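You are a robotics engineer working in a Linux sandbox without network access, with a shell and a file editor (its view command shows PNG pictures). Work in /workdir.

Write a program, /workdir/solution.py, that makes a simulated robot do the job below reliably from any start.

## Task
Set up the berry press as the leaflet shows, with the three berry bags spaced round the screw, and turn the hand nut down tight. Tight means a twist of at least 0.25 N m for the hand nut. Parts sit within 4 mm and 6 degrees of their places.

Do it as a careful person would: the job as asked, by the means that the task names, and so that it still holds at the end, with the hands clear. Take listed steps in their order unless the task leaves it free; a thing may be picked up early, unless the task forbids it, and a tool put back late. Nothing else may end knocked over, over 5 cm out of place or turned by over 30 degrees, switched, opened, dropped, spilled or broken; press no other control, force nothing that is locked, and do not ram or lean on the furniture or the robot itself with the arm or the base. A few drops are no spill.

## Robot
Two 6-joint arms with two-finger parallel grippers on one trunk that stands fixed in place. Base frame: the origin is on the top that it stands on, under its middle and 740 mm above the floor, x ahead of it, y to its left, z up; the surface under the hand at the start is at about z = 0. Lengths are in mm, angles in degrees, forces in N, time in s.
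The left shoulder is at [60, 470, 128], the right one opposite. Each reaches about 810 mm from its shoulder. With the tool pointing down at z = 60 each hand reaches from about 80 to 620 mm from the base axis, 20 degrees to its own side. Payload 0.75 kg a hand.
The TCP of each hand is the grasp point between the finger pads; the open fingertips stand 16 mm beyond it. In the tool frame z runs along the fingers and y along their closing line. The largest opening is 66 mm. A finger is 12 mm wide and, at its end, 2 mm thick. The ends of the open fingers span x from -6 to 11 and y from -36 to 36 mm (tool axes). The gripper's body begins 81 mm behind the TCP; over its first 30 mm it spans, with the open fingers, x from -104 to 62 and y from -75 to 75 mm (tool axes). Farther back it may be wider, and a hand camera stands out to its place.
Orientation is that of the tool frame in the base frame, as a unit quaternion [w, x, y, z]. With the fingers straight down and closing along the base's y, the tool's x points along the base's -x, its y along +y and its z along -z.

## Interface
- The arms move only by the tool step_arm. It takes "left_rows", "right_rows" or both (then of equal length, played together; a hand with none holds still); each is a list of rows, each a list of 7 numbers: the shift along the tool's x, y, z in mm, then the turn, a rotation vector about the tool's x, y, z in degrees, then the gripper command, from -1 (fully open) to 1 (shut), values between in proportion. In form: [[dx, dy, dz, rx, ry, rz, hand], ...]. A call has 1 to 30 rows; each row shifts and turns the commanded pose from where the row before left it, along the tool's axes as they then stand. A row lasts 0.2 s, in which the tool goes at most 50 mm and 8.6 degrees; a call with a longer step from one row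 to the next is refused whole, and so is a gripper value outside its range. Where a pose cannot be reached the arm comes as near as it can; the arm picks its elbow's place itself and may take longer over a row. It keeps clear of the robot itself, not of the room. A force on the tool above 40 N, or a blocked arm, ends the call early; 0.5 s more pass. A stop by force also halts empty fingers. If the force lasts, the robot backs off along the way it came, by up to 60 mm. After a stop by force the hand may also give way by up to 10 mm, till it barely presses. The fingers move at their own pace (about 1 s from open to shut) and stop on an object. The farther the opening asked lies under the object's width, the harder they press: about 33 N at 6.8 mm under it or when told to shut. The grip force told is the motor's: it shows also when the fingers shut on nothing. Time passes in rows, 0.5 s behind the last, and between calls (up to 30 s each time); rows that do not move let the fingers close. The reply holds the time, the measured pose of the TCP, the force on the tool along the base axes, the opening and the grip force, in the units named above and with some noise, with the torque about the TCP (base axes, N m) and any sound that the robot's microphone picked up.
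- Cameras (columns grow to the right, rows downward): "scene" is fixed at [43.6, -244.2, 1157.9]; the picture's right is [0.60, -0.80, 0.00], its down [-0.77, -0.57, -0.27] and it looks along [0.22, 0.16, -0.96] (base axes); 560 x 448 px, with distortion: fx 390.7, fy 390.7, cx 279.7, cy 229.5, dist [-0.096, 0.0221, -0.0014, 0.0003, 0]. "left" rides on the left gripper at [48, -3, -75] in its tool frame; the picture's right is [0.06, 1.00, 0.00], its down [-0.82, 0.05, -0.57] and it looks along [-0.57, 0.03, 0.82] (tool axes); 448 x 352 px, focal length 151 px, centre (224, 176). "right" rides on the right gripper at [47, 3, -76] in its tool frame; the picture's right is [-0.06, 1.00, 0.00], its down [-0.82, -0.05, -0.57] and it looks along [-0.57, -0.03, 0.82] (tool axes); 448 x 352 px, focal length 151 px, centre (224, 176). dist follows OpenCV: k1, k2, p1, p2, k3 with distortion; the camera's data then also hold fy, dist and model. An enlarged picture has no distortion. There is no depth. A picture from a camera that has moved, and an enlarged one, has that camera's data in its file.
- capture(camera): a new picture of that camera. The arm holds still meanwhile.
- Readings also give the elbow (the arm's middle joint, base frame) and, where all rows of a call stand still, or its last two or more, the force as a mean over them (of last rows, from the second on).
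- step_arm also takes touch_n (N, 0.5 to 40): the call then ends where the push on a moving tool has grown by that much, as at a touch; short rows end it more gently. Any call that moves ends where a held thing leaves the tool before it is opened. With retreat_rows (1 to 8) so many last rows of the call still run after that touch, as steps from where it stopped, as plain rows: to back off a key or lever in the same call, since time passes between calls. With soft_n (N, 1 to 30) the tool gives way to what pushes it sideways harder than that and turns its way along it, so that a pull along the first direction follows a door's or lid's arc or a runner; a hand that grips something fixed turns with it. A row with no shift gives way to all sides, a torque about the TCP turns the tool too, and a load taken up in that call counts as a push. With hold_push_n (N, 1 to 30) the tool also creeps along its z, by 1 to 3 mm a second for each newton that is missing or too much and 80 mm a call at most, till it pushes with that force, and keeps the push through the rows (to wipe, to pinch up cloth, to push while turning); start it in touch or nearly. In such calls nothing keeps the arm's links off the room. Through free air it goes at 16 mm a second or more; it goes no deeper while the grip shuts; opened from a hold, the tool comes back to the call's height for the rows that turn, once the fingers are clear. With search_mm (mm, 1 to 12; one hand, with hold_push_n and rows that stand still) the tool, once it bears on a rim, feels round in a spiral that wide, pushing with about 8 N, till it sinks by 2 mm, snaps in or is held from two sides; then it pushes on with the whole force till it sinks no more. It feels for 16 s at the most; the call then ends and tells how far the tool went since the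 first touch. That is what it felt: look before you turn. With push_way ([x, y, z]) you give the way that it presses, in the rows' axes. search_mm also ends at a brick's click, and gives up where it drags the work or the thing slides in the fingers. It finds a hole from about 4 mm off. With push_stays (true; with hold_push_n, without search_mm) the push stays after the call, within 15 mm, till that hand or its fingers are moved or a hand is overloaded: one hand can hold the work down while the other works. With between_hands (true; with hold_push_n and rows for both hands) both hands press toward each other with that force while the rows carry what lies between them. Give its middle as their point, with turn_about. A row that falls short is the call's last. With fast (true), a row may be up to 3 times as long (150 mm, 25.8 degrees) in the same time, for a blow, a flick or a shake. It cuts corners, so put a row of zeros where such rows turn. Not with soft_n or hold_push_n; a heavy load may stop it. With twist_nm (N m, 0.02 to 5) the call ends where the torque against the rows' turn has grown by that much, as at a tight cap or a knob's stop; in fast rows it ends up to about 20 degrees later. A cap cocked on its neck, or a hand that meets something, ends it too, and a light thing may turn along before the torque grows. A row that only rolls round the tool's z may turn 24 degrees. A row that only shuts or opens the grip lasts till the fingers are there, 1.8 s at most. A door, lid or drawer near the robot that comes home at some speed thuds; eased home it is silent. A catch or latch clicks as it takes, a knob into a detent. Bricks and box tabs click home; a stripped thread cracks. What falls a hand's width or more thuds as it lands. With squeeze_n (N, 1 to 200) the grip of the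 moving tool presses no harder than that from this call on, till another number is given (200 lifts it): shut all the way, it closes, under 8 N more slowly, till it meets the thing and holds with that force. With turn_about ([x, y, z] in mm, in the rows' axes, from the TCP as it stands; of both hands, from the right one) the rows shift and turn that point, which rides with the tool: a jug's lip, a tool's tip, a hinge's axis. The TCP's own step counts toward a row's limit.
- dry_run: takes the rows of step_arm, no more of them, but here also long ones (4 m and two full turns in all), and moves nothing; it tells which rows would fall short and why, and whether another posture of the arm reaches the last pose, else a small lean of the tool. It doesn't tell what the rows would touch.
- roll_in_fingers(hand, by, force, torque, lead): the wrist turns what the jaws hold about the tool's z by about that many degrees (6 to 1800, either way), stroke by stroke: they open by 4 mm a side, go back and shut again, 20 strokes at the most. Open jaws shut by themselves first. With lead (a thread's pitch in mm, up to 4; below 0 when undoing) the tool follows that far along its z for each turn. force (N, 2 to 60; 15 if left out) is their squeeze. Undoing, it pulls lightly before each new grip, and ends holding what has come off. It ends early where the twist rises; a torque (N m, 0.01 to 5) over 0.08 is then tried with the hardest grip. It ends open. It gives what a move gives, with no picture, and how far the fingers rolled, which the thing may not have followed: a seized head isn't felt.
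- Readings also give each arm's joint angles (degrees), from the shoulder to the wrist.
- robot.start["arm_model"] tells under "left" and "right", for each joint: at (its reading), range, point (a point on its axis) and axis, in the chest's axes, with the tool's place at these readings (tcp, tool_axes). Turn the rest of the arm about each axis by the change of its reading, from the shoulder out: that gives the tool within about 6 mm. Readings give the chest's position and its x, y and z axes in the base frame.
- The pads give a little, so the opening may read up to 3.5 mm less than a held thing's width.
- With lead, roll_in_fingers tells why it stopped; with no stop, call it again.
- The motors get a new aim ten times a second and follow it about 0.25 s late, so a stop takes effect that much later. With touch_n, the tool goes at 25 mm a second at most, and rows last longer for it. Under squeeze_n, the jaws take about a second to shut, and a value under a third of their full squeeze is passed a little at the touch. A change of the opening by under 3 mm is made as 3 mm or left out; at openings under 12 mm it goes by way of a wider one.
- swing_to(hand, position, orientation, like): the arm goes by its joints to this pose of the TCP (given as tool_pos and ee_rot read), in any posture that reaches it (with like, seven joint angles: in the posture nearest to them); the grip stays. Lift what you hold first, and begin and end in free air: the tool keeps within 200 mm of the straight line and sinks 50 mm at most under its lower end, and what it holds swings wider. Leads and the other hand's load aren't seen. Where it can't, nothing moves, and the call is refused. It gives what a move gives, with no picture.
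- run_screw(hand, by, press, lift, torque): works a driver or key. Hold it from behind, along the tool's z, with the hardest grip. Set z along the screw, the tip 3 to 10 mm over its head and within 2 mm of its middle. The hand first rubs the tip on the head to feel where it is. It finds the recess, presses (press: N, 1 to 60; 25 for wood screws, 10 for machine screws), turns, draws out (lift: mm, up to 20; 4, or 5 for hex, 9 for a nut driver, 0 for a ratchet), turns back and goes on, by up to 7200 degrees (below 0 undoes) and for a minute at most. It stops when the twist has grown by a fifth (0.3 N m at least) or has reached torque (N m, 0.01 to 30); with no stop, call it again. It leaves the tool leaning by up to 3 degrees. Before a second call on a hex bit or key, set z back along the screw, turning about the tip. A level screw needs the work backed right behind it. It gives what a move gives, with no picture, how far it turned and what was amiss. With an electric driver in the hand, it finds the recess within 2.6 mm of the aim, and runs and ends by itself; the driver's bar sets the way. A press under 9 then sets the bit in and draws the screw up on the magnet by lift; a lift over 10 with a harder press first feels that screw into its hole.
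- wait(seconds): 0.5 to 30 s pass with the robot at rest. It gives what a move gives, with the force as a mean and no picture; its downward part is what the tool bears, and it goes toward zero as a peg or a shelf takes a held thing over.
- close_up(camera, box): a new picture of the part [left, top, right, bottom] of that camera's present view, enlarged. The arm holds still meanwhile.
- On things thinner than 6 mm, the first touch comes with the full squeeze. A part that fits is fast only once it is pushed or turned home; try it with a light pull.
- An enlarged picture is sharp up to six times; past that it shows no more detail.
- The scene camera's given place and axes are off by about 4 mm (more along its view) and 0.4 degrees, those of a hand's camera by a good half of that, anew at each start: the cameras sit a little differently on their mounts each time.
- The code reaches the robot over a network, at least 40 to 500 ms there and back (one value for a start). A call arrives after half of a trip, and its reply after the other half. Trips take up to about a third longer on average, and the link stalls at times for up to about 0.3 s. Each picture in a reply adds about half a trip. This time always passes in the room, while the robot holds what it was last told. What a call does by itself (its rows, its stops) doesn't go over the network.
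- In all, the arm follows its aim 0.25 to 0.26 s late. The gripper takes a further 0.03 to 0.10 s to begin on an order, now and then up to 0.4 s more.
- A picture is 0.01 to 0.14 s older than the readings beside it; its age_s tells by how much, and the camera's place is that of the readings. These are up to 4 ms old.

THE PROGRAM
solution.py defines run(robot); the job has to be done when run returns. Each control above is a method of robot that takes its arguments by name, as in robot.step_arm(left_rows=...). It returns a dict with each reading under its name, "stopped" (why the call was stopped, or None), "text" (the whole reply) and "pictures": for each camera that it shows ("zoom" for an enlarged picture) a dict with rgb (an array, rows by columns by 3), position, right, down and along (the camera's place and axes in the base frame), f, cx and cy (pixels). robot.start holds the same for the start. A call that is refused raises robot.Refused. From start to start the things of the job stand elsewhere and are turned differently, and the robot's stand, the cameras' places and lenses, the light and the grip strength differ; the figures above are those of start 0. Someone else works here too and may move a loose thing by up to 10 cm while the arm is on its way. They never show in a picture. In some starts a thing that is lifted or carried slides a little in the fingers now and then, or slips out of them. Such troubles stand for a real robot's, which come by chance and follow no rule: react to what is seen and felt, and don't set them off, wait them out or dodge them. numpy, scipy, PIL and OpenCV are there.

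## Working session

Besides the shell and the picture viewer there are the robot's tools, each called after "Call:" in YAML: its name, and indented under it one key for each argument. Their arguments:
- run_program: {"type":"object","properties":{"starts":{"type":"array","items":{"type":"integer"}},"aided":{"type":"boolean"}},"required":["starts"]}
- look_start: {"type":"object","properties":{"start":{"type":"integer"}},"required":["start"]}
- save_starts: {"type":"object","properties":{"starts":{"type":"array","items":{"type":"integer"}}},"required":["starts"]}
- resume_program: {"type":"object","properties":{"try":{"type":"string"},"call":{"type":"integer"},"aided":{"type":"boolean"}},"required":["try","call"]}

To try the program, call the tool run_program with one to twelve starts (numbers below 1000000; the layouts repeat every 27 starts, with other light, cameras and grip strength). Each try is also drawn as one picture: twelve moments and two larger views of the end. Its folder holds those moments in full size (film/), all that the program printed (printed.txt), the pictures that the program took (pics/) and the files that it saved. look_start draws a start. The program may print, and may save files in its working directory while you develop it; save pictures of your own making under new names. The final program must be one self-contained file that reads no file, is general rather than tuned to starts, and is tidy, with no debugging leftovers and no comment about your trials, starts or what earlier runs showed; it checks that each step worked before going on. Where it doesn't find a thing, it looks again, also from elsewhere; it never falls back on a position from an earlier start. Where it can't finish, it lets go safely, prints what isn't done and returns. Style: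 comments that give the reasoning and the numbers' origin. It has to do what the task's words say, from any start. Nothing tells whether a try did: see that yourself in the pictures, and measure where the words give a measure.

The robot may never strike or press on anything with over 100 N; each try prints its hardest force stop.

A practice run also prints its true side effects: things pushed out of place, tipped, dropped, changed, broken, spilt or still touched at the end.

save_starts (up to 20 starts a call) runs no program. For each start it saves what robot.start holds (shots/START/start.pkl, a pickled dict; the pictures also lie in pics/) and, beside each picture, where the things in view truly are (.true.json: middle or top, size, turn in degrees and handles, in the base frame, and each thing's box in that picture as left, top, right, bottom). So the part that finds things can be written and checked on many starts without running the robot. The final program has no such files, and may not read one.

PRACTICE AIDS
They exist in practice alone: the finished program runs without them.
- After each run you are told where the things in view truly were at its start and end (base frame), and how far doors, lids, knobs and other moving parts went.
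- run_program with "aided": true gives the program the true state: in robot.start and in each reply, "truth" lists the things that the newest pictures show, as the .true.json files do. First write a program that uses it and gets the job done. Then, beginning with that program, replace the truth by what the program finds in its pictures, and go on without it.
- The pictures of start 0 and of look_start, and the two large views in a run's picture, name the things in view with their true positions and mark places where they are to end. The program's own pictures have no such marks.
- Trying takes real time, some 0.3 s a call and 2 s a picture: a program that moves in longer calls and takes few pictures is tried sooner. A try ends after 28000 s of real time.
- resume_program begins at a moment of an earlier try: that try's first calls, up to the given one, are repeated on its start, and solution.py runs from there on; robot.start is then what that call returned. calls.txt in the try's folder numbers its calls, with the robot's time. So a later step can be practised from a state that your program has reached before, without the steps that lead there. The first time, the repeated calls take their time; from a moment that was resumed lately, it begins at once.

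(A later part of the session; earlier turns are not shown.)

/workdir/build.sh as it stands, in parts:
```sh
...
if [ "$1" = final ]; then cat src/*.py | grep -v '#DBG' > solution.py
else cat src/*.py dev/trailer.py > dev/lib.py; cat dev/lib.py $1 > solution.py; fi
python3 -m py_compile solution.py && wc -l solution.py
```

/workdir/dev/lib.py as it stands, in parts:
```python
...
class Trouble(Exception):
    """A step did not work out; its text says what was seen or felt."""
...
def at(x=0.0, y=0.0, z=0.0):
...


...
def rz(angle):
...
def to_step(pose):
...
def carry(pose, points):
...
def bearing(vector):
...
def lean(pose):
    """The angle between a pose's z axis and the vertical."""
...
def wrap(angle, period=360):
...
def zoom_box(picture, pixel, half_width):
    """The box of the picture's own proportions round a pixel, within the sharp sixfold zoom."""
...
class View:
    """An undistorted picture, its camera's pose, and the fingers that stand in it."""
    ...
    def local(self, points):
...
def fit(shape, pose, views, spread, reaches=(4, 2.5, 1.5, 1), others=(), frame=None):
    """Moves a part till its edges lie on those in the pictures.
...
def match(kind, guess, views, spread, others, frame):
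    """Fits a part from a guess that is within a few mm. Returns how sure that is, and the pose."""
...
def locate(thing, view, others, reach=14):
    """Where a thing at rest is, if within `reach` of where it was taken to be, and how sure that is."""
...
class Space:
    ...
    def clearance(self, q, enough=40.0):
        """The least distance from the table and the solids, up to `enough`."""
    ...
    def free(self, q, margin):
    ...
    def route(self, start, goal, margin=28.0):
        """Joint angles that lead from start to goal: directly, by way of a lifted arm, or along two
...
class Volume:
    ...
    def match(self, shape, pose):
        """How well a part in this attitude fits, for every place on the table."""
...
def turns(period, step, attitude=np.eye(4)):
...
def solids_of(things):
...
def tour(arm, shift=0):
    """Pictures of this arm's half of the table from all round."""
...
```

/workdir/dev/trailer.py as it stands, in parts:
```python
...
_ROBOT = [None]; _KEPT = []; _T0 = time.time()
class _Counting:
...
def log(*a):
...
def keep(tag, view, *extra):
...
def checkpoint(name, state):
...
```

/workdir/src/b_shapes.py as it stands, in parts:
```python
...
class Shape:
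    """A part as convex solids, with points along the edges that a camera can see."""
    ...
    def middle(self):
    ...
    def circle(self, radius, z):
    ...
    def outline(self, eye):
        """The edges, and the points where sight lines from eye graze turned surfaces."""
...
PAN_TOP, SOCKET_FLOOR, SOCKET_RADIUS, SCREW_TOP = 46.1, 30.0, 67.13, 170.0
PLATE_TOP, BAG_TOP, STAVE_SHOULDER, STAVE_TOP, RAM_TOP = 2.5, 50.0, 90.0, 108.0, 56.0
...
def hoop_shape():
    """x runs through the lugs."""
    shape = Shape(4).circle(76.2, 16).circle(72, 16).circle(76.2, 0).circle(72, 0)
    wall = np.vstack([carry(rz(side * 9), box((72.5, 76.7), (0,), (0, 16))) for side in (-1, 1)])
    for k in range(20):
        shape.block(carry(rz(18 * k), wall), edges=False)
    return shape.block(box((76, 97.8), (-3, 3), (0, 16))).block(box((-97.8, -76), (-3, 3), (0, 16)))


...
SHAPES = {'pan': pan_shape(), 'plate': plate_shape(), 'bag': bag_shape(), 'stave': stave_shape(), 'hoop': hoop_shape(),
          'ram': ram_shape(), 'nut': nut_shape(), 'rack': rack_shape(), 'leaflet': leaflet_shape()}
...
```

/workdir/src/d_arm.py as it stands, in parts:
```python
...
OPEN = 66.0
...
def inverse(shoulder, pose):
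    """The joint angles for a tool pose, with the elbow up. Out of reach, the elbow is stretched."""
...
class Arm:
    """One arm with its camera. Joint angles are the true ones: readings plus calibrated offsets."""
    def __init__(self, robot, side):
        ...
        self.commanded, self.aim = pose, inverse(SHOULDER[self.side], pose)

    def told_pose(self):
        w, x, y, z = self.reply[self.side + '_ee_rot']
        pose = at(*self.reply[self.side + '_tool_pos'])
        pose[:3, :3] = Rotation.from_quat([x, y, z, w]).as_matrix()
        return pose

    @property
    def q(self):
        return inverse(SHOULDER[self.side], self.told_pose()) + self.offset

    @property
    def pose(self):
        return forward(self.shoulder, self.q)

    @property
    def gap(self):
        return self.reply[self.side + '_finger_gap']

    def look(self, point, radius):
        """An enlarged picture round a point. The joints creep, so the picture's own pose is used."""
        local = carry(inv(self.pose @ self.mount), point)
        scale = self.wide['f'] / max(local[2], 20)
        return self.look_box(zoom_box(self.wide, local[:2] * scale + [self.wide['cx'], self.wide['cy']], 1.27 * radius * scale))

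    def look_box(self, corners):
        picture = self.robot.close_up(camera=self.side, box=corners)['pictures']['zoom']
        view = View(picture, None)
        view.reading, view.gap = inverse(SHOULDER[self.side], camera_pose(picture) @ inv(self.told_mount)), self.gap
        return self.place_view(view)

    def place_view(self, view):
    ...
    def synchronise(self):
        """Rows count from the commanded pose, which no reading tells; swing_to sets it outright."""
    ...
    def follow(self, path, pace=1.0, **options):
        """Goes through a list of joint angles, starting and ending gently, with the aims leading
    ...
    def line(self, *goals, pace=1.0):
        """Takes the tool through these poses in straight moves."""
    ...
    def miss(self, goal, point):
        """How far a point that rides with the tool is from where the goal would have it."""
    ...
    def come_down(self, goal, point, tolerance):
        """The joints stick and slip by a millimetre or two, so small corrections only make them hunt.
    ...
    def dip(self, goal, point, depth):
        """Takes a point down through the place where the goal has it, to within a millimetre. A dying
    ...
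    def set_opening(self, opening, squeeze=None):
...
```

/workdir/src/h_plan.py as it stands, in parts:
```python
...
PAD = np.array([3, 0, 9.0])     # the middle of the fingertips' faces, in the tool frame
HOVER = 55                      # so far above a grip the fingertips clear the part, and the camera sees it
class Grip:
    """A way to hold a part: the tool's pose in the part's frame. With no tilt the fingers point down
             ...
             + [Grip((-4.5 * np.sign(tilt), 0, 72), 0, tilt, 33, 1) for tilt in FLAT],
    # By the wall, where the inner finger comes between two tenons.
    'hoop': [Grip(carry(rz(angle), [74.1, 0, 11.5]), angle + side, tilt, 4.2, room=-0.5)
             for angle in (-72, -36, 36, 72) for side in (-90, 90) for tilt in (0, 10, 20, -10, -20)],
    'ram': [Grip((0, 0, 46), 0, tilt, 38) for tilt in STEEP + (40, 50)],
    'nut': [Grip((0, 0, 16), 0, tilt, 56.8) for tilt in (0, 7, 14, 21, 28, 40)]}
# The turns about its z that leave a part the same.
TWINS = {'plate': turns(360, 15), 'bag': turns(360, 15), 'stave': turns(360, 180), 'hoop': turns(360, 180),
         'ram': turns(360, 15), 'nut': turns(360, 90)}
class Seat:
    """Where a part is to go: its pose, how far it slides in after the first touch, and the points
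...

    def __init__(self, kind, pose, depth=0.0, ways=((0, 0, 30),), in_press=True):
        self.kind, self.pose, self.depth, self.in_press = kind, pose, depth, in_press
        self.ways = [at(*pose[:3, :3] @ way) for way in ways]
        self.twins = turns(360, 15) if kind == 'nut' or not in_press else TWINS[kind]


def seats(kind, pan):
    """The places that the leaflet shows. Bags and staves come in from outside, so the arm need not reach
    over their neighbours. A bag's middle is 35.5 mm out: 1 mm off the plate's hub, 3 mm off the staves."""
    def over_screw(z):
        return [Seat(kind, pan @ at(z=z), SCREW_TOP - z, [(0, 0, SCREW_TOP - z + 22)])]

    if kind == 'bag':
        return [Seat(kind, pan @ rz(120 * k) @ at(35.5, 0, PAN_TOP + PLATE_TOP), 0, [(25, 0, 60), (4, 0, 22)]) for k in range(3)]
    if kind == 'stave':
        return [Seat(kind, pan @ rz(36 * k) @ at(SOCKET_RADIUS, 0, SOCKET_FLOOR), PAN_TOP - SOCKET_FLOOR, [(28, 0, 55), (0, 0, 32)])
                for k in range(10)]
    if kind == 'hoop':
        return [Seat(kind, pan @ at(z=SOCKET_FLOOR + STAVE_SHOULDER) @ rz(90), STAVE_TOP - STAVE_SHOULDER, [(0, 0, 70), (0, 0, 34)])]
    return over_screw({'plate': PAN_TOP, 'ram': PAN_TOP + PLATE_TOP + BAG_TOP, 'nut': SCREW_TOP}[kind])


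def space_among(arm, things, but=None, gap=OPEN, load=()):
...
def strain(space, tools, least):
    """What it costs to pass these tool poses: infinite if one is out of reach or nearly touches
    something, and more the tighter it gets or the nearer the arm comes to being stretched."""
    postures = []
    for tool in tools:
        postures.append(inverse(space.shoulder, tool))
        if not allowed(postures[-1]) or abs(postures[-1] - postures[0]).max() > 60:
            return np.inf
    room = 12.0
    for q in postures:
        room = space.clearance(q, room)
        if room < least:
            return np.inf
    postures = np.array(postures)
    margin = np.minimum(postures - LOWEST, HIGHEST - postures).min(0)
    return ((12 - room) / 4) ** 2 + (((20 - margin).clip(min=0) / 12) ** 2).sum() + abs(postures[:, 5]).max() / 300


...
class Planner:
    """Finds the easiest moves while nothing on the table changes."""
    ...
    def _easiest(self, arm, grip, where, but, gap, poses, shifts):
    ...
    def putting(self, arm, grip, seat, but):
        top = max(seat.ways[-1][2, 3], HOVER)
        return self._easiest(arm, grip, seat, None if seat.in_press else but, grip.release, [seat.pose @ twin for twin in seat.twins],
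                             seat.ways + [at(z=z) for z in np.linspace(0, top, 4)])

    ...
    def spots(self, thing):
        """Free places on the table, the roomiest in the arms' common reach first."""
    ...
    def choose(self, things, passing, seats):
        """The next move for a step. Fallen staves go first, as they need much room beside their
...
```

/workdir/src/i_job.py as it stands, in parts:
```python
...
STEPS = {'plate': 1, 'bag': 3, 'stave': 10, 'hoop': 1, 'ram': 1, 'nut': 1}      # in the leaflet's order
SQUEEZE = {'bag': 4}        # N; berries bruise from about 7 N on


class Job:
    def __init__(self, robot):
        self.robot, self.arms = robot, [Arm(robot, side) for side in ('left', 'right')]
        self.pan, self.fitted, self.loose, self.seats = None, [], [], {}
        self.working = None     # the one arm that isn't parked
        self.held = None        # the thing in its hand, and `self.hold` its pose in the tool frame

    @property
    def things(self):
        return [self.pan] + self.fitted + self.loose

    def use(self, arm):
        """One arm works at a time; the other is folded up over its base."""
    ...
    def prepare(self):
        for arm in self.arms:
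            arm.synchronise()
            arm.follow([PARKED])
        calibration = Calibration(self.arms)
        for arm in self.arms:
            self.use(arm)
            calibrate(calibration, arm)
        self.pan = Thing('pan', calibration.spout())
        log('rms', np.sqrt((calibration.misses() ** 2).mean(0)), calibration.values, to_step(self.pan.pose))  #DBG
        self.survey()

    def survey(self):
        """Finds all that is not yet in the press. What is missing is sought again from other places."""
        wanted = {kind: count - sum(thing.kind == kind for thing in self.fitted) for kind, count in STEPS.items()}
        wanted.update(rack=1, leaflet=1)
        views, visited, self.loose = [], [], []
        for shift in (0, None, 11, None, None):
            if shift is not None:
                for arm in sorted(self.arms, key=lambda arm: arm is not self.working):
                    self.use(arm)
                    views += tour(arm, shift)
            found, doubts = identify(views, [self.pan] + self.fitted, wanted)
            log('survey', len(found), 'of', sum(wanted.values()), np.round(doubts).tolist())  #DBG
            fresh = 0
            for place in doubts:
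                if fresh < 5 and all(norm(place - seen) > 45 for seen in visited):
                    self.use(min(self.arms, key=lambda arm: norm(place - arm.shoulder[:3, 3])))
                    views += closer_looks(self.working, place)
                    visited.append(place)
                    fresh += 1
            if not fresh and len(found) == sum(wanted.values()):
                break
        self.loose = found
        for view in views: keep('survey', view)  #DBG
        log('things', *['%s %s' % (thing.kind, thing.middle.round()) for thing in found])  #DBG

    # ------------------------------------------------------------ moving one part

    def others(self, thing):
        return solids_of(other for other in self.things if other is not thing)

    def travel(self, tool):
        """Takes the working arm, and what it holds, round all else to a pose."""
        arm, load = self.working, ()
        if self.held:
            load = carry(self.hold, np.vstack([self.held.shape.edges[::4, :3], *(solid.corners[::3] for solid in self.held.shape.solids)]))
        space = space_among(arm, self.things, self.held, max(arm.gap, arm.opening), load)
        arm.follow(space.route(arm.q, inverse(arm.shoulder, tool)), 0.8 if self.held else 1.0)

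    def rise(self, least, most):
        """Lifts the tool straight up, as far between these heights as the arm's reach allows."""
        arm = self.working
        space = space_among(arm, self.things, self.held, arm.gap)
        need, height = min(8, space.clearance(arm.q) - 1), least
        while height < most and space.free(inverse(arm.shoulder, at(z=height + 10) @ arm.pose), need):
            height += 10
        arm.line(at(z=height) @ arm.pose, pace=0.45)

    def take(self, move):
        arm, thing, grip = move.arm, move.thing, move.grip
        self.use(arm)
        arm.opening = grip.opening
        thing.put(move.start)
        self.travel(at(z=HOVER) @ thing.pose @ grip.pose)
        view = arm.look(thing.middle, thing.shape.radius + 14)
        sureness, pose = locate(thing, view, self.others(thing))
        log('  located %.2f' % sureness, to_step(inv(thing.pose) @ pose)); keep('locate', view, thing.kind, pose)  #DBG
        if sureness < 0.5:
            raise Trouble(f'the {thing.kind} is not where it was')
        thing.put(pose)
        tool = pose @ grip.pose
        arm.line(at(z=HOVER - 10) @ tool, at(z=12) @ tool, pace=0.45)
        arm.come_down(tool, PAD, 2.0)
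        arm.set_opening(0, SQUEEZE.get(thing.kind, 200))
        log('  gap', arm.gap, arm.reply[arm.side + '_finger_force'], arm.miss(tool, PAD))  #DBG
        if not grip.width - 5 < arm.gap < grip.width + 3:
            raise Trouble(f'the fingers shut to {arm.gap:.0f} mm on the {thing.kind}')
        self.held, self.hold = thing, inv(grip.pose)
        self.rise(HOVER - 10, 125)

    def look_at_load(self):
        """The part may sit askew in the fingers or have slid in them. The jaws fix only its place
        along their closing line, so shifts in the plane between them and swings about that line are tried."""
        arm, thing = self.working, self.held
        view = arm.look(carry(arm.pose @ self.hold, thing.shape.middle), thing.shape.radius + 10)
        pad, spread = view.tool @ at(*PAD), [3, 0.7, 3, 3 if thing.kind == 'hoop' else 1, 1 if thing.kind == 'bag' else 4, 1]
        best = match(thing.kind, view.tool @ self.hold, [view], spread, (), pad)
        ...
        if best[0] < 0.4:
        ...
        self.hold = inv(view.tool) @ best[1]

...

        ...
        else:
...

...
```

View /workdir/m1.png

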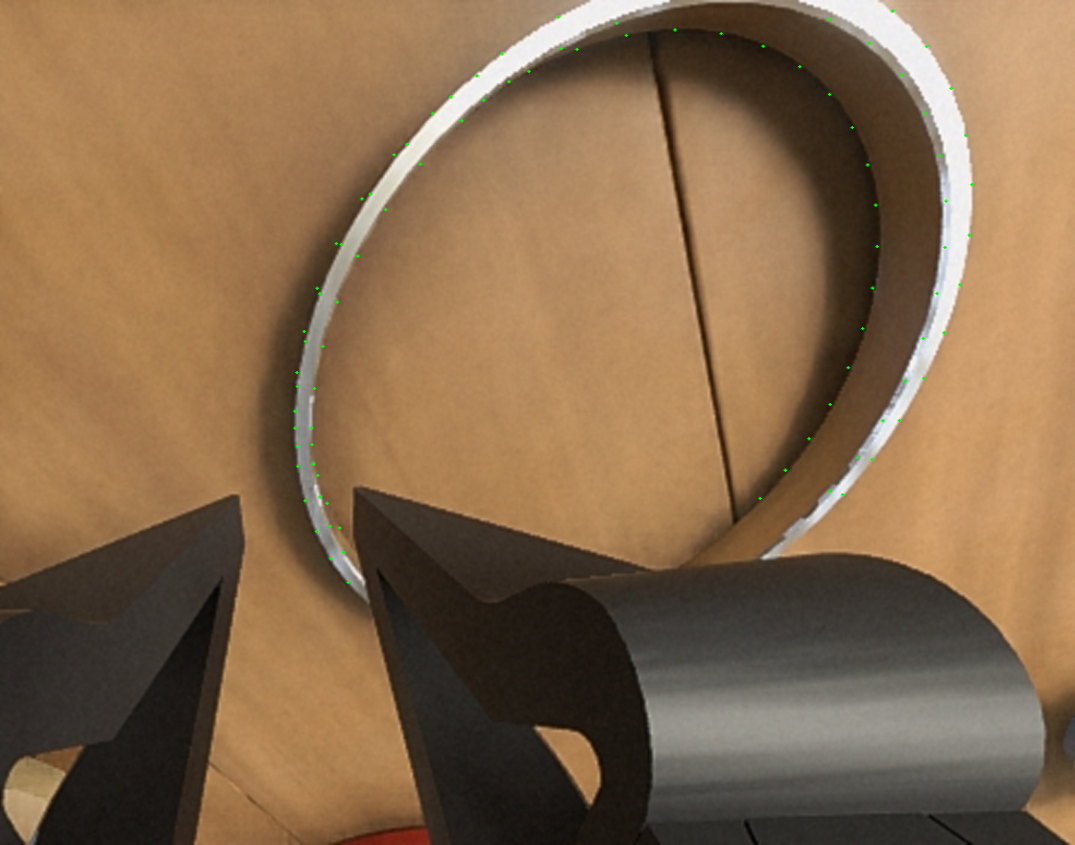

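```bash
cd /workdir; python3 - <<'EOF'
s=open('src/b_shapes.py').read()
s=s.replace('''    """x runs through the lugs."""
    shape = Shape(4).circle(76.2, 16).circle(72, 16).circle(76.2, 0).circle(72, 0)''','''    """x runs through the lugs. The inner rims have a chamfer."""
    shape = Shape(4).circle(76.2, 16).circle(72.9, 16).circle(76.2, 0).circle(72, 1)''')
open('src/b_shapes.py','w').write(s)

s=open('src/d_arm.py').read()
s=s.replace('''    def look_box(self, corners):''','''    def look_at(self, thing, margin):
        """An enlarged picture of as much of a thing as the camera can see, and so many mm round it."""
        view = View(self.wide, None)
        view.reading, view.gap = self.q - self.offset, self.gap
        points, pixels, _ = self.place_view(view).outline(thing.shape, thing.pose)
        if not len(points):
            raise Trouble(f'the {thing.kind} is out of sight')
        margins = margin * view.f / view.local(points)[:, 2:]
        low, high = (pixels - margins).min(0), (pixels + margins).max(0)
        return self.look_box(zoom_box(self.wide, (low + high) / 2, ((high - low) / view.size).max() * view.size[0] / 2))

    def look_box(self, corners):''')
open('src/d_arm.py','w').write(s)

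s=open('src/h_plan.py').read()
s=s.replace('''    # By the wall, where the inner finger comes between two tenons.
    'hoop': [Grip(carry(rz(angle), [74.1, 0, 11.5]), angle + side, tilt, 4.2, room=-0.5)''','''    # By the wall, where the inner finger comes between two tenons; best with a lug on the camera's side.
    'hoop': [Grip(carry(rz(angle), [74.1, 0, 11.5]), angle + side, tilt, 4.2, 2 * (angle * side < 0), -0.5)''')
s=s.replace("'nut': [Grip((0, 0, 16), 0, tilt, 56.8)","'nut': [Grip((0, 0, 17), 0, tilt, 58)")
s=s.replace('''    def __init__(self, kind, pose, depth=0.0, ways=((0, 0, 30),), in_press=True):
        self.kind, self.pose, self.depth, self.in_press = kind, pose, depth, in_press
        self.ways = [at(*pose[:3, :3] @ way) for way in ways]
        self.twins = turns(360, 15) if kind == 'nut' or not in_press else TWINS[kind]
''','''    def __init__(self, kind, pose, depth=0.0, ways=((0, 0, 30),), in_press=True):
        self.kind, self.pose, self.depth, self.in_press = kind, pose, depth, in_press
        self.ways = [at(*pose[:3, :3] @ way) for way in ways]
        self.twins = turns(360, 15) if kind == 'nut' or not in_press else TWINS[kind]
        # All the shifts from the seat that the hand has to reach; the nut's include its strokes.
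        self.shifts = self.ways + [at(z=z) for z in np.linspace(max(ways[-1][2], HOVER), 0, 4)]
        if kind == 'nut' and in_press:
            self.shifts += [pose @ at(z=-14) @ rz(angle) @ inv(pose) for angle in (0, -35, -70, -105)]
            self.shifts.append(at(z=HOVER + 14) @ self.shifts[-1])
''')
s=s.replace('''    def over_screw(z):
        return [Seat(kind, pan @ at(z=z), SCREW_TOP - z, [(0, 0, SCREW_TOP - z + 22)])]

''','')
s=s.replace('''    return over_screw({'plate': PAN_TOP, 'ram': PAN_TOP + PLATE_TOP + BAG_TOP, 'nut': SCREW_TOP}[kind])''',
'''    z = {'plate': PAN_TOP, 'ram': PAN_TOP + PLATE_TOP + BAG_TOP, 'nut': SCREW_TOP - 2.6}[kind]     # the nut: on the screw's tip
    return [Seat(kind, pan @ at(z=z), SCREW_TOP - z, [(0, 0, SCREW_TOP - z + 22)])]''')
s=s.replace("abs(postures[-1] - postures[0]).max() > 60","abs(postures[-1] - postures[-2:][0]).max() > 55")
s=s.replace('''        top = max(seat.ways[-1][2, 3], HOVER)
        return self._easiest(arm, grip, seat, None if seat.in_press else but, grip.release, [seat.pose @ twin for twin in seat.twins],
                             seat.ways + [at(z=z) for z in np.linspace(0, top, 4)])''','''        return self._easiest(arm, grip, seat, None if seat.in_press else but, grip.release,
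                             [seat.pose @ twin for twin in seat.twins], seat.shifts)''')
open('src/h_plan.py','w').write(s)

s=open('src/i_job.py').read()
s=s[:s.index("    # ------------------------------------------------------------ moving one part")]
s=s.replace('''SQUEEZE = {'bag': 4}        # N; berries bruise from about 7 N on
''','''SQUEEZE = {'bag': 4}        # N; berries bruise from about 7 N on
PITCH = 2.0                 # of the screw
TIGHT = 0.42                # N m over the free nut's reading: 0.25 is asked, and the grip cams out near 0.9


def screwed(pose, angle):
    """The nut's pose when it has been turned down by an angle."""
    return pose @ rz(-angle) @ at(z=-PITCH * angle / 360)
''')
s=s.replace('''        self.robot, self.arms = robot, [Arm(robot, side) for side in ('left', 'right')]
        self.pan, self.fitted, self.loose, self.seats = None, [], [], {}
        self.working = None     # the one arm that isn't parked
        self.held = None        # the thing in its hand, and `self.hold` its pose in the tool frame
''','''        self.robot, self.arms = robot, [Arm(robot, side) for side in ('left', 'right')]
        self.pan, self.fitted, self.loose, self.seats = None, [], [], {}
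        self.working = None     # the one arm that isn't parked
        self.move = None        # its present or last move
        self.held = None        # the thing in its hand
        self.hold = None        # that thing's pose in the tool frame
        self.mishaps, self.tight = 0, False
''')
s=s.replace("        self.survey()\n","        self.seats = {kind: seats(kind, self.pan.pose) for kind in STEPS}\n        self.survey()\n        checkpoint('00', self)  #DBG\n")
s=s.replace("views += tour(arm, shift)","views += tour(arm, shift - 4 * (self.mishaps % 3))")
s+='''    # ------------------------------------------------------------ moving one part

    def others(self, thing):
        return solids_of(other for other in self.things if other is not thing)

    def travel(self, tool):
        """Takes the working arm, and what it holds, round all else to a pose."""
        arm, load = self.working, ()
        if self.held:
            load = carry(self.hold, np.vstack([self.held.shape.edges[::4, :3], *(solid.corners[::3] for solid in self.held.shape.solids)]))
        space = space_among(arm, self.things, self.held, max(arm.gap, arm.opening), load)
        arm.follow(space.route(arm.q, inverse(arm.shoulder, tool)), 0.8 if self.held else 1.0)

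    def rise(self, least, most):
        """Lifts the tool straight up, as far between these heights as the arm's reach allows."""
        arm = self.working
        space = space_among(arm, self.things, self.held, arm.gap)
        need, height = min(8, space.clearance(arm.q) - 1), least
        while height < most and space.free(inverse(arm.shoulder, at(z=height + 10) @ arm.pose), need):
            height += 10
        arm.line(at(z=height) @ arm.pose, pace=0.45)

    def find(self, thing, reach):
        """Looks at a thing at rest from where the hand is, and corrects its pose."""
        view = self.working.look_at(thing, reach)
        sureness, pose = locate(thing, view, self.others(thing), reach)
        log('  found %.2f' % sureness, to_step(inv(thing.pose) @ pose), true_miss(thing.kind, pose)); keep('find', view, thing.kind, pose)  #DBG
        if sureness < 0.5:
            raise Trouble(f'the {thing.kind} is not seen where it should be')
        thing.put(pose)

    def reach_round(self, thing, grip):
        """Brings the open fingers down round a thing, after a look from just above it."""
        arm = self.working
        arm.opening = grip.opening
        self.travel(at(z=HOVER) @ thing.pose @ grip.pose)
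        self.find(thing, 14)
        tool = thing.pose @ grip.pose
        arm.line(at(z=HOVER - 10) @ tool, at(z=12) @ tool, pace=0.45)
        arm.come_down(tool, PAD, 2.0)

    def holds(self, grip):
        """The pads give, so the opening reads up to 3.5 mm under the width; on nothing it reads 0."""
        return max(grip.width - 5, 1.5) < self.working.gap < grip.width + 3

    def shut(self, thing, grip):
        arm = self.working
        arm.set_opening(0, SQUEEZE.get(thing.kind, 200))
        log('  gap', arm.gap, arm.reply[arm.side + '_finger_force'], arm.miss(thing.pose @ grip.pose, PAD))  #DBG
        if not self.holds(grip):
            raise Trouble(f'the fingers shut to {arm.gap:.0f} mm on the {thing.kind}')
        self.hold = inv(grip.pose)

    def take(self, move):
        self.use(move.arm)
        self.move = move
        move.thing.put(move.start)
        self.reach_round(move.thing, move.grip)
        self.shut(move.thing, move.grip)
        self.held = move.thing
        if move.thing in self.fitted:
            self.fitted.remove(move.thing)
            self.loose.append(move.thing)
        self.rise(HOVER - 10, 125)

    def look_at_load(self):
        """The part may sit askew in the fingers or have slid in them. The jaws fix only its place
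        along their closing line, so shifts in the plane between them and swings about that line are tried."""
        arm, thing = self.working, self.held
        if not self.holds(self.move.grip):
            raise Trouble(f'the {thing.kind} is no longer in the fingers')
        thing.put(arm.pose @ self.hold)
        view = arm.look_at(thing, 14)
        pad, spread = view.tool @ at(*PAD), [3, 0.7, 3, 3 if thing.kind == 'hoop' else 1, 1 if thing.kind == 'bag' else 4, 1]
        best = match(thing.kind, view.tool @ self.hold, [view], spread, (), pad)
        log('  in hand %.2f' % best[0], to_step(inv(pad) @ best[1] @ inv(self.hold) @ at(*PAD)), true_miss(thing.kind, best[1])); keep('hand', view, thing.kind, best[1], self.hold)  #DBG
        if best[0] < 0.4:
            raise Trouble(f'the {thing.kind} has slipped in the fingers')
        self.hold = inv(view.tool) @ best[1]
        thing.put(best[1])

    def look_at_pan(self, point):
        """How the pan is shifted against what the readings say, seen from here."""
        view = self.working.look(point, 75)
        pose, share, count = fit(SHAPES['pan'], self.pan.pose, [view], [2, 2, 2, 0.3, 0.3, 0.3], (3, 2, 1, 0.8), self.others(self.pan), at(*point))
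        shift = pose @ inv(self.pan.pose)
        log('  pan %.2f %d' % (share, count), to_step(at(*-point) @ shift @ at(*point))[:3])  #DBG
        return shift if share > 0.55 and count > 30 else np.eye(4)

    def enter(self, seat, end):
        """Gets the held part's foot into its socket or onto the screw. The chamfers are too blunt to guide
        it and dragging would swing it in the fingers, so it is lifted and tried again along a spiral."""
        arm, mouth = self.working, at(z=seat.depth) @ end
        for count in range(12):
            aside = carry(rz(137.5 * count), [0.7 * np.sqrt(count), 0, 0])
            arm.dip(at(*aside) @ mouth @ inv(self.hold), self.hold[:3, 3], 8)
            log('  entry', arm.miss(mouth @ inv(self.hold), self.hold[:3, 3]))  #DBG
            if arm.miss(mouth @ inv(self.hold), self.hold[:3, 3])[2] < -min(4, seat.depth / 2):
                return
            arm.line(at(z=18) @ mouth @ inv(self.hold), pace=0.25)
            self.look_at_load()
        raise Trouble(f'the {seat.kind} does not go into its place')

    def put(self, seat, end):
        arm, thing = self.working, self.held
        self.travel(seat.ways[0] @ end @ inv(self.hold))
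        self.look_at_load()
        if len(seat.ways) > 1:
            arm.line(*(way @ end @ inv(self.hold) for way in seat.ways), pace=0.4)
            self.look_at_load()
        if seat.in_press:
            end = self.look_at_pan(carry(end, [0, 0, min(seat.depth, 20)])) @ end
        if seat.depth:
            self.enter(seat, end)
        else:
            arm.come_down(at(z=6) @ end @ inv(self.hold), self.hold[:3, 3], 1.5)
        arm.line(at(z=-2) @ end @ inv(self.hold), pace=0.2)
        log('  seated', arm.miss(end @ inv(self.hold), self.hold[:3, 3]))  #DBG
        if seat.in_press and seat.kind == 'nut':      # a first stroke, so that it holds on the thread
            self.stroke(at(z=-2) @ end, 90)
            end = screwed(end, 90)
        arm.set_opening(self.move.grip.release)
        self.held = None
        thing.put(end)
        self.rise(HOVER, HOVER)
        self.find(thing, 10)
        if seat.in_press and norm(thing.pose[:3, 3] - end[:3, 3]) < 3.6:
            self.loose.remove(thing)
            self.fitted.append(thing)
            thing.put(end)
        elif seat.in_press:
            self.note(f'the {thing.kind} is off its place and will be set anew')

    # ------------------------------------------------------------ the nut

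    def stroke(self, pose, angle, pace=0.75, **options):
        """Takes the hand round the screw, as the nut would go from this pose."""
        arm = self.working
        arm.follow([inverse(arm.shoulder, screwed(pose, part) @ inv(self.hold)) for part in np.linspace(0, angle, 10)[1:]], pace, **options)

    def wrench(self, pose, idle):
        """Turns on in steps of 2 degrees, about 0.06 N m each, reading the twist at rest. Returns the most that it reached."""
        arm, most = self.working, 0.0
        pose = pose @ rz(bearing((inv(pose) @ arm.pose @ self.hold)[:, 0]))
        for count in range(10):
            self.stroke(screwed(pose, 2 * count + 1), 1, 0.3)
            most = max(most, arm.twist - idle)
            log('    wrench %.2f' % (arm.twist - idle), arm.gap)  #DBG
            if most > TIGHT or arm.twist - idle < most - 0.1:       # tight, or the fingers begin to slip
                break
        return most

    def tighten(self):
        """Quarter turns by the wings' tips. A look before each one gives their place and the nut's progress."""
        move, arm, ram = self.move, self.move.arm, self.fitted[-2]
        nut, idle = move.thing, [0.12]      # N m that the joints' friction shows in a free stroke

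        def next_wings():
            """The nut on the screw's axis, by the pair of wings that leaves the longest stroke; and that stroke."""
            ahead = wrap(bearing((inv(move.end) @ nut.pose)[:, 0]) + 37, 90) - 37
            nut.put(at(z=nut.pose[2, 3] - move.end[2, 3]) @ move.end @ rz(ahead))
            return at(z=2) @ nut.pose, 90 + ahead       # the hand sags by about 2 mm in a stroke

        self.use(arm)
        next_wings()
        self.reach_round(nut, move.grip)
        for _ in range(45):     # 13 mm of thread take 26 strokes
            pose, angle = next_wings()
            self.shut(nut, move.grip)
            try:
                self.stroke(pose, angle, twist_nm=0.3)
                idle.append(arm.twist)
                twist = 0.0
            except Trouble as trouble:
                log('  stop', trouble)  #DBG
                twist = self.wrench(pose, np.median(idle))
            arm.set_opening(OPEN)
            if twist > 0.75 * TIGHT:
                self.rise(HOVER, HOVER)
                if nut.pose[2, 3] > ram.pose[2, 3] + RAM_TOP + 2.5:
                    raise Trouble('the nut binds above the ram')
                self.tight = True
                return
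            turned = -bearing((inv(pose) @ arm.pose @ self.hold)[:, 0])
            back = 90 if turned > 82 else 0
            self.stroke(screwed(pose, turned), -back, 1.0)
            nut.put(screwed(nut.pose, turned) @ rz(back))
            self.find(nut, 6)
        raise Trouble('the nut does not come down tight')

    # ------------------------------------------------------------ the steps, and what goes wrong in them

    def note(self, mishap):
        print(f'Mishap: {mishap}.')
        log('MISHAP', mishap)  #DBG
        self.mishaps += 1

    def missing(self, kind):
        taken = [thing.seat for thing in self.fitted]
        return [seat for seat in self.seats[kind] if seat not in taken]

    def advance(self, kind):
        """Makes one move toward filling the seats of this kind."""
        move = Planner(self.arms, self.things).choose([thing for thing in self.loose if thing.kind == kind],
                                                      [thing for thing in self.fitted if thing.passing], self.missing(kind))
        if not move:
            raise Trouble(f'no {kind} is found that an arm can bring to its place')
        log('MOVE', kind, move.thing.middle.round(), move.arm.side, move.grip.name, self.seats[kind].index(move.seat) if move.seat.in_press else move.end[:3, 3], '%.1f' % move.cost, move.passing)  #DBG
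        self.take(move)
        move.thing.seat, move.thing.passing = move.seat, move.passing
        self.put(move.seat, move.end)
        checkpoint('%02d' % len(self.fitted), self)  #DBG

    def let_go(self):
        """Frees the hand and parks the arm. What it still holds is first stood on the table."""
        arm, thing = self.working, self.held
        if thing and self.holds(self.move.grip):
            try:
                self.rise(max(30, self.move.seat.ways[0][2, 3] + self.move.end[2, 3] - (arm.pose @ self.hold)[2, 3]), 0)
                planner = Planner([arm], self.things)
                for spot in planner.spots(thing):
                    cost, end = planner.putting(arm, self.move.grip, spot, thing)
                    if cost < np.inf:
                        self.travel(spot.ways[0] @ end @ inv(self.hold))
                        arm.line(end @ inv(self.hold), pace=0.15)
                        thing.put(end)
                        break
            except Trouble as trouble:
                self.note(trouble)
        self.held = None
        if self.move and arm is self.move.arm:
            arm.set_opening(max(arm.opening, min(arm.gap + 10, OPEN)))
            self.rise(HOVER if arm.pose[2, 3] < 200 else 0, 100)
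        arm.synchronise()
        self.use(None)

    def work(self):
        self.prepare()
        self.carry_on()

    def carry_on(self):
        while not self.tight:
            try:
                kind = next((kind for kind in STEPS if self.missing(kind)), None)
                self.advance(kind) if kind else self.tighten()
            except Trouble as trouble:
                self.note(trouble)
                self.let_go()
                if kind:
                    self.survey()
            if self.mishaps > 10:
                raise Trouble('too much has gone wrong')


def run(robot):
    robot = _ROBOT[0] = _Counting(robot)  #DBG
    job = Job(robot)
    try:
        job.work()
    except (Trouble, robot.Refused) as trouble:
        left = [kind for kind, count in STEPS.items() if sum(thing.kind == kind for thing in job.fitted) < count]
        print(f"Not done: {', '.join(left + ['tightening the nut'])}. Reason: {trouble}.")
        log('GAVE UP', trouble)  #DBG
    if job.working:
        job.let_go()
    robot.capture(camera='scene'); log('END', job.tight, job.mishaps)  #DBG
'''
open('src/i_job.py','w').write(s)

s=open('src/d_arm.py').read()
s=s.replace('''    def look(self, point''','''    @property
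    def twist(self):
        return self.reply[self.side + '_wrist_torque'][2]

    def look(self, point''')
open('src/d_arm.py','w').write(s)
s=open('dev/trailer.py').read()
s+='''def true_miss(kind, pose):
    r = _ROBOT[0]; m = carry(pose, SHAPES[kind].middle)
    ts = [t for t in (r.truth or []) if kind in t['name']] if r else []
    if not ts: return ''
    t = min(ts, key=lambda t: norm(m - t['centre'])); return 'T%s%s' % ((t['centre'] - m).round().astype(int), ' tilt %d/%.0f' % (t['tilt'], lean(pose)) if t['tilt'] > 1 or lean(pose) > 1.5 else '')
'''
open('dev/trailer.py','w').write(s)
EOF
: > dev/x_none.py; ./build.sh dev/x_none.py; cat dev/t_plan.py
```

```text
1718 solution.py
from lib import *
import glob,json,sys
arms=restore('../runs/023_start1/ck_cal.pkl').arms
for a in arms: a.shoulder=SHOULDER[a.side]
def layout(s):
    T=[]
    for f in glob.glob(f'/workdir/shots/{s}/pics/*.true.json')+glob.glob(f'/workdir/shots/{s+27}/pics/*.true.json'):
        J=json.load(open(f)); J=J if isinstance(J,list) else J.get('things',J)
        T+=[t for t in J if all(norm(np.subtract(t['centre'],u['centre']))>8 for u in T)]
    p=[t for t in T if t['name']=='press pan'][0]; pan=Thing('pan',at(*p['centre'][:2])@rz(p['yaw']-90)@at(-10)); loose=[]
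    for t in T:
        k={'drain plate':'plate','berry bag':'bag'}.get(t['name'],t['name'])
        if k not in STEPS: continue
        if t['tilt']>5: loose.append(Thing(k,at(*t['centre'])@rz(t['yaw'])@(rx(90) if 15<t['centre'][2]<18 else ry(t['tilt']))@at(z=-54)))
        else: loose.append(Thing(k,at(*t['centre'][:2])@rz(t['yaw'])))
    x,y=pan.pose[:2,3]
    for k,c in (('leaflet',[at(x+215,y+150),at(x+160,y+110),at(x+250,y+150)]),('rack',[at(x+30,y+270),at(x-30,y+253),at(x+70,y+253)]),('ram',[at(x+150,y-190),at(x+200,y-120),at(x+40,y-200)]),('nut',[at(x-170,y-100),at(x-60,y-175),at(x+10,y-175)])):
        if any(t.kind==k for t in loose): continue
        for q in c:
            if possible(Thing(k,q),loose+[pan]): loose.append(Thing(k,q)); break
    return pan,loose
for s in sys.argv[1:]:
    if '_' in s: job=restore('../runs/%s/ck_cal.pkl'%s); pan,loose=job.pan,job.loose
    else: pan,loose=layout(int(s))
    fitted=[]; out=[]; t0=time.time(); worst=0
    for kind in STEPS:
        free=seats(kind,pan.pose); allseats=list(free); passing=[]; out.append('|'+kind[:2])
        while free:
            things=[t for t in loose if t.kind==kind]
            if not things and not passing: out.append('none'); break
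            t1=time.time(); m=Planner(arms,[pan]+fitted+loose).choose(things,passing,free); worst=max(worst,time.time()-t1)
            if not m or len(out)>60: out.append('FAIL%s'%[allseats.index(x) for x in free]); break
            out.append('%s%s%s%d:%.0f%s'%(m.arm.side[0],allseats.index(m.seat) if m.seat.in_press else 'T','n' if m.grip.width==33 else 't',m.grip.name[2],m.cost,'>'*m.passing))
            if m.thing in passing: passing.remove(m.thing); fitted.remove(m.thing); loose.append(m.thing); free.append(m.thing.seat)
            m.thing.put(m.end); m.thing.seat=m.seat
            if m.seat.in_press:
                loose.remove(m.thing); fitted.append(m.thing); free.remove(m.seat)
                if m.passing: passing.append(m.thing)
    print(s,pan.pose[:2,3].round(),*out,'%.0f/%.0fs'%(time.time()-t0,worst),flush=True)
```

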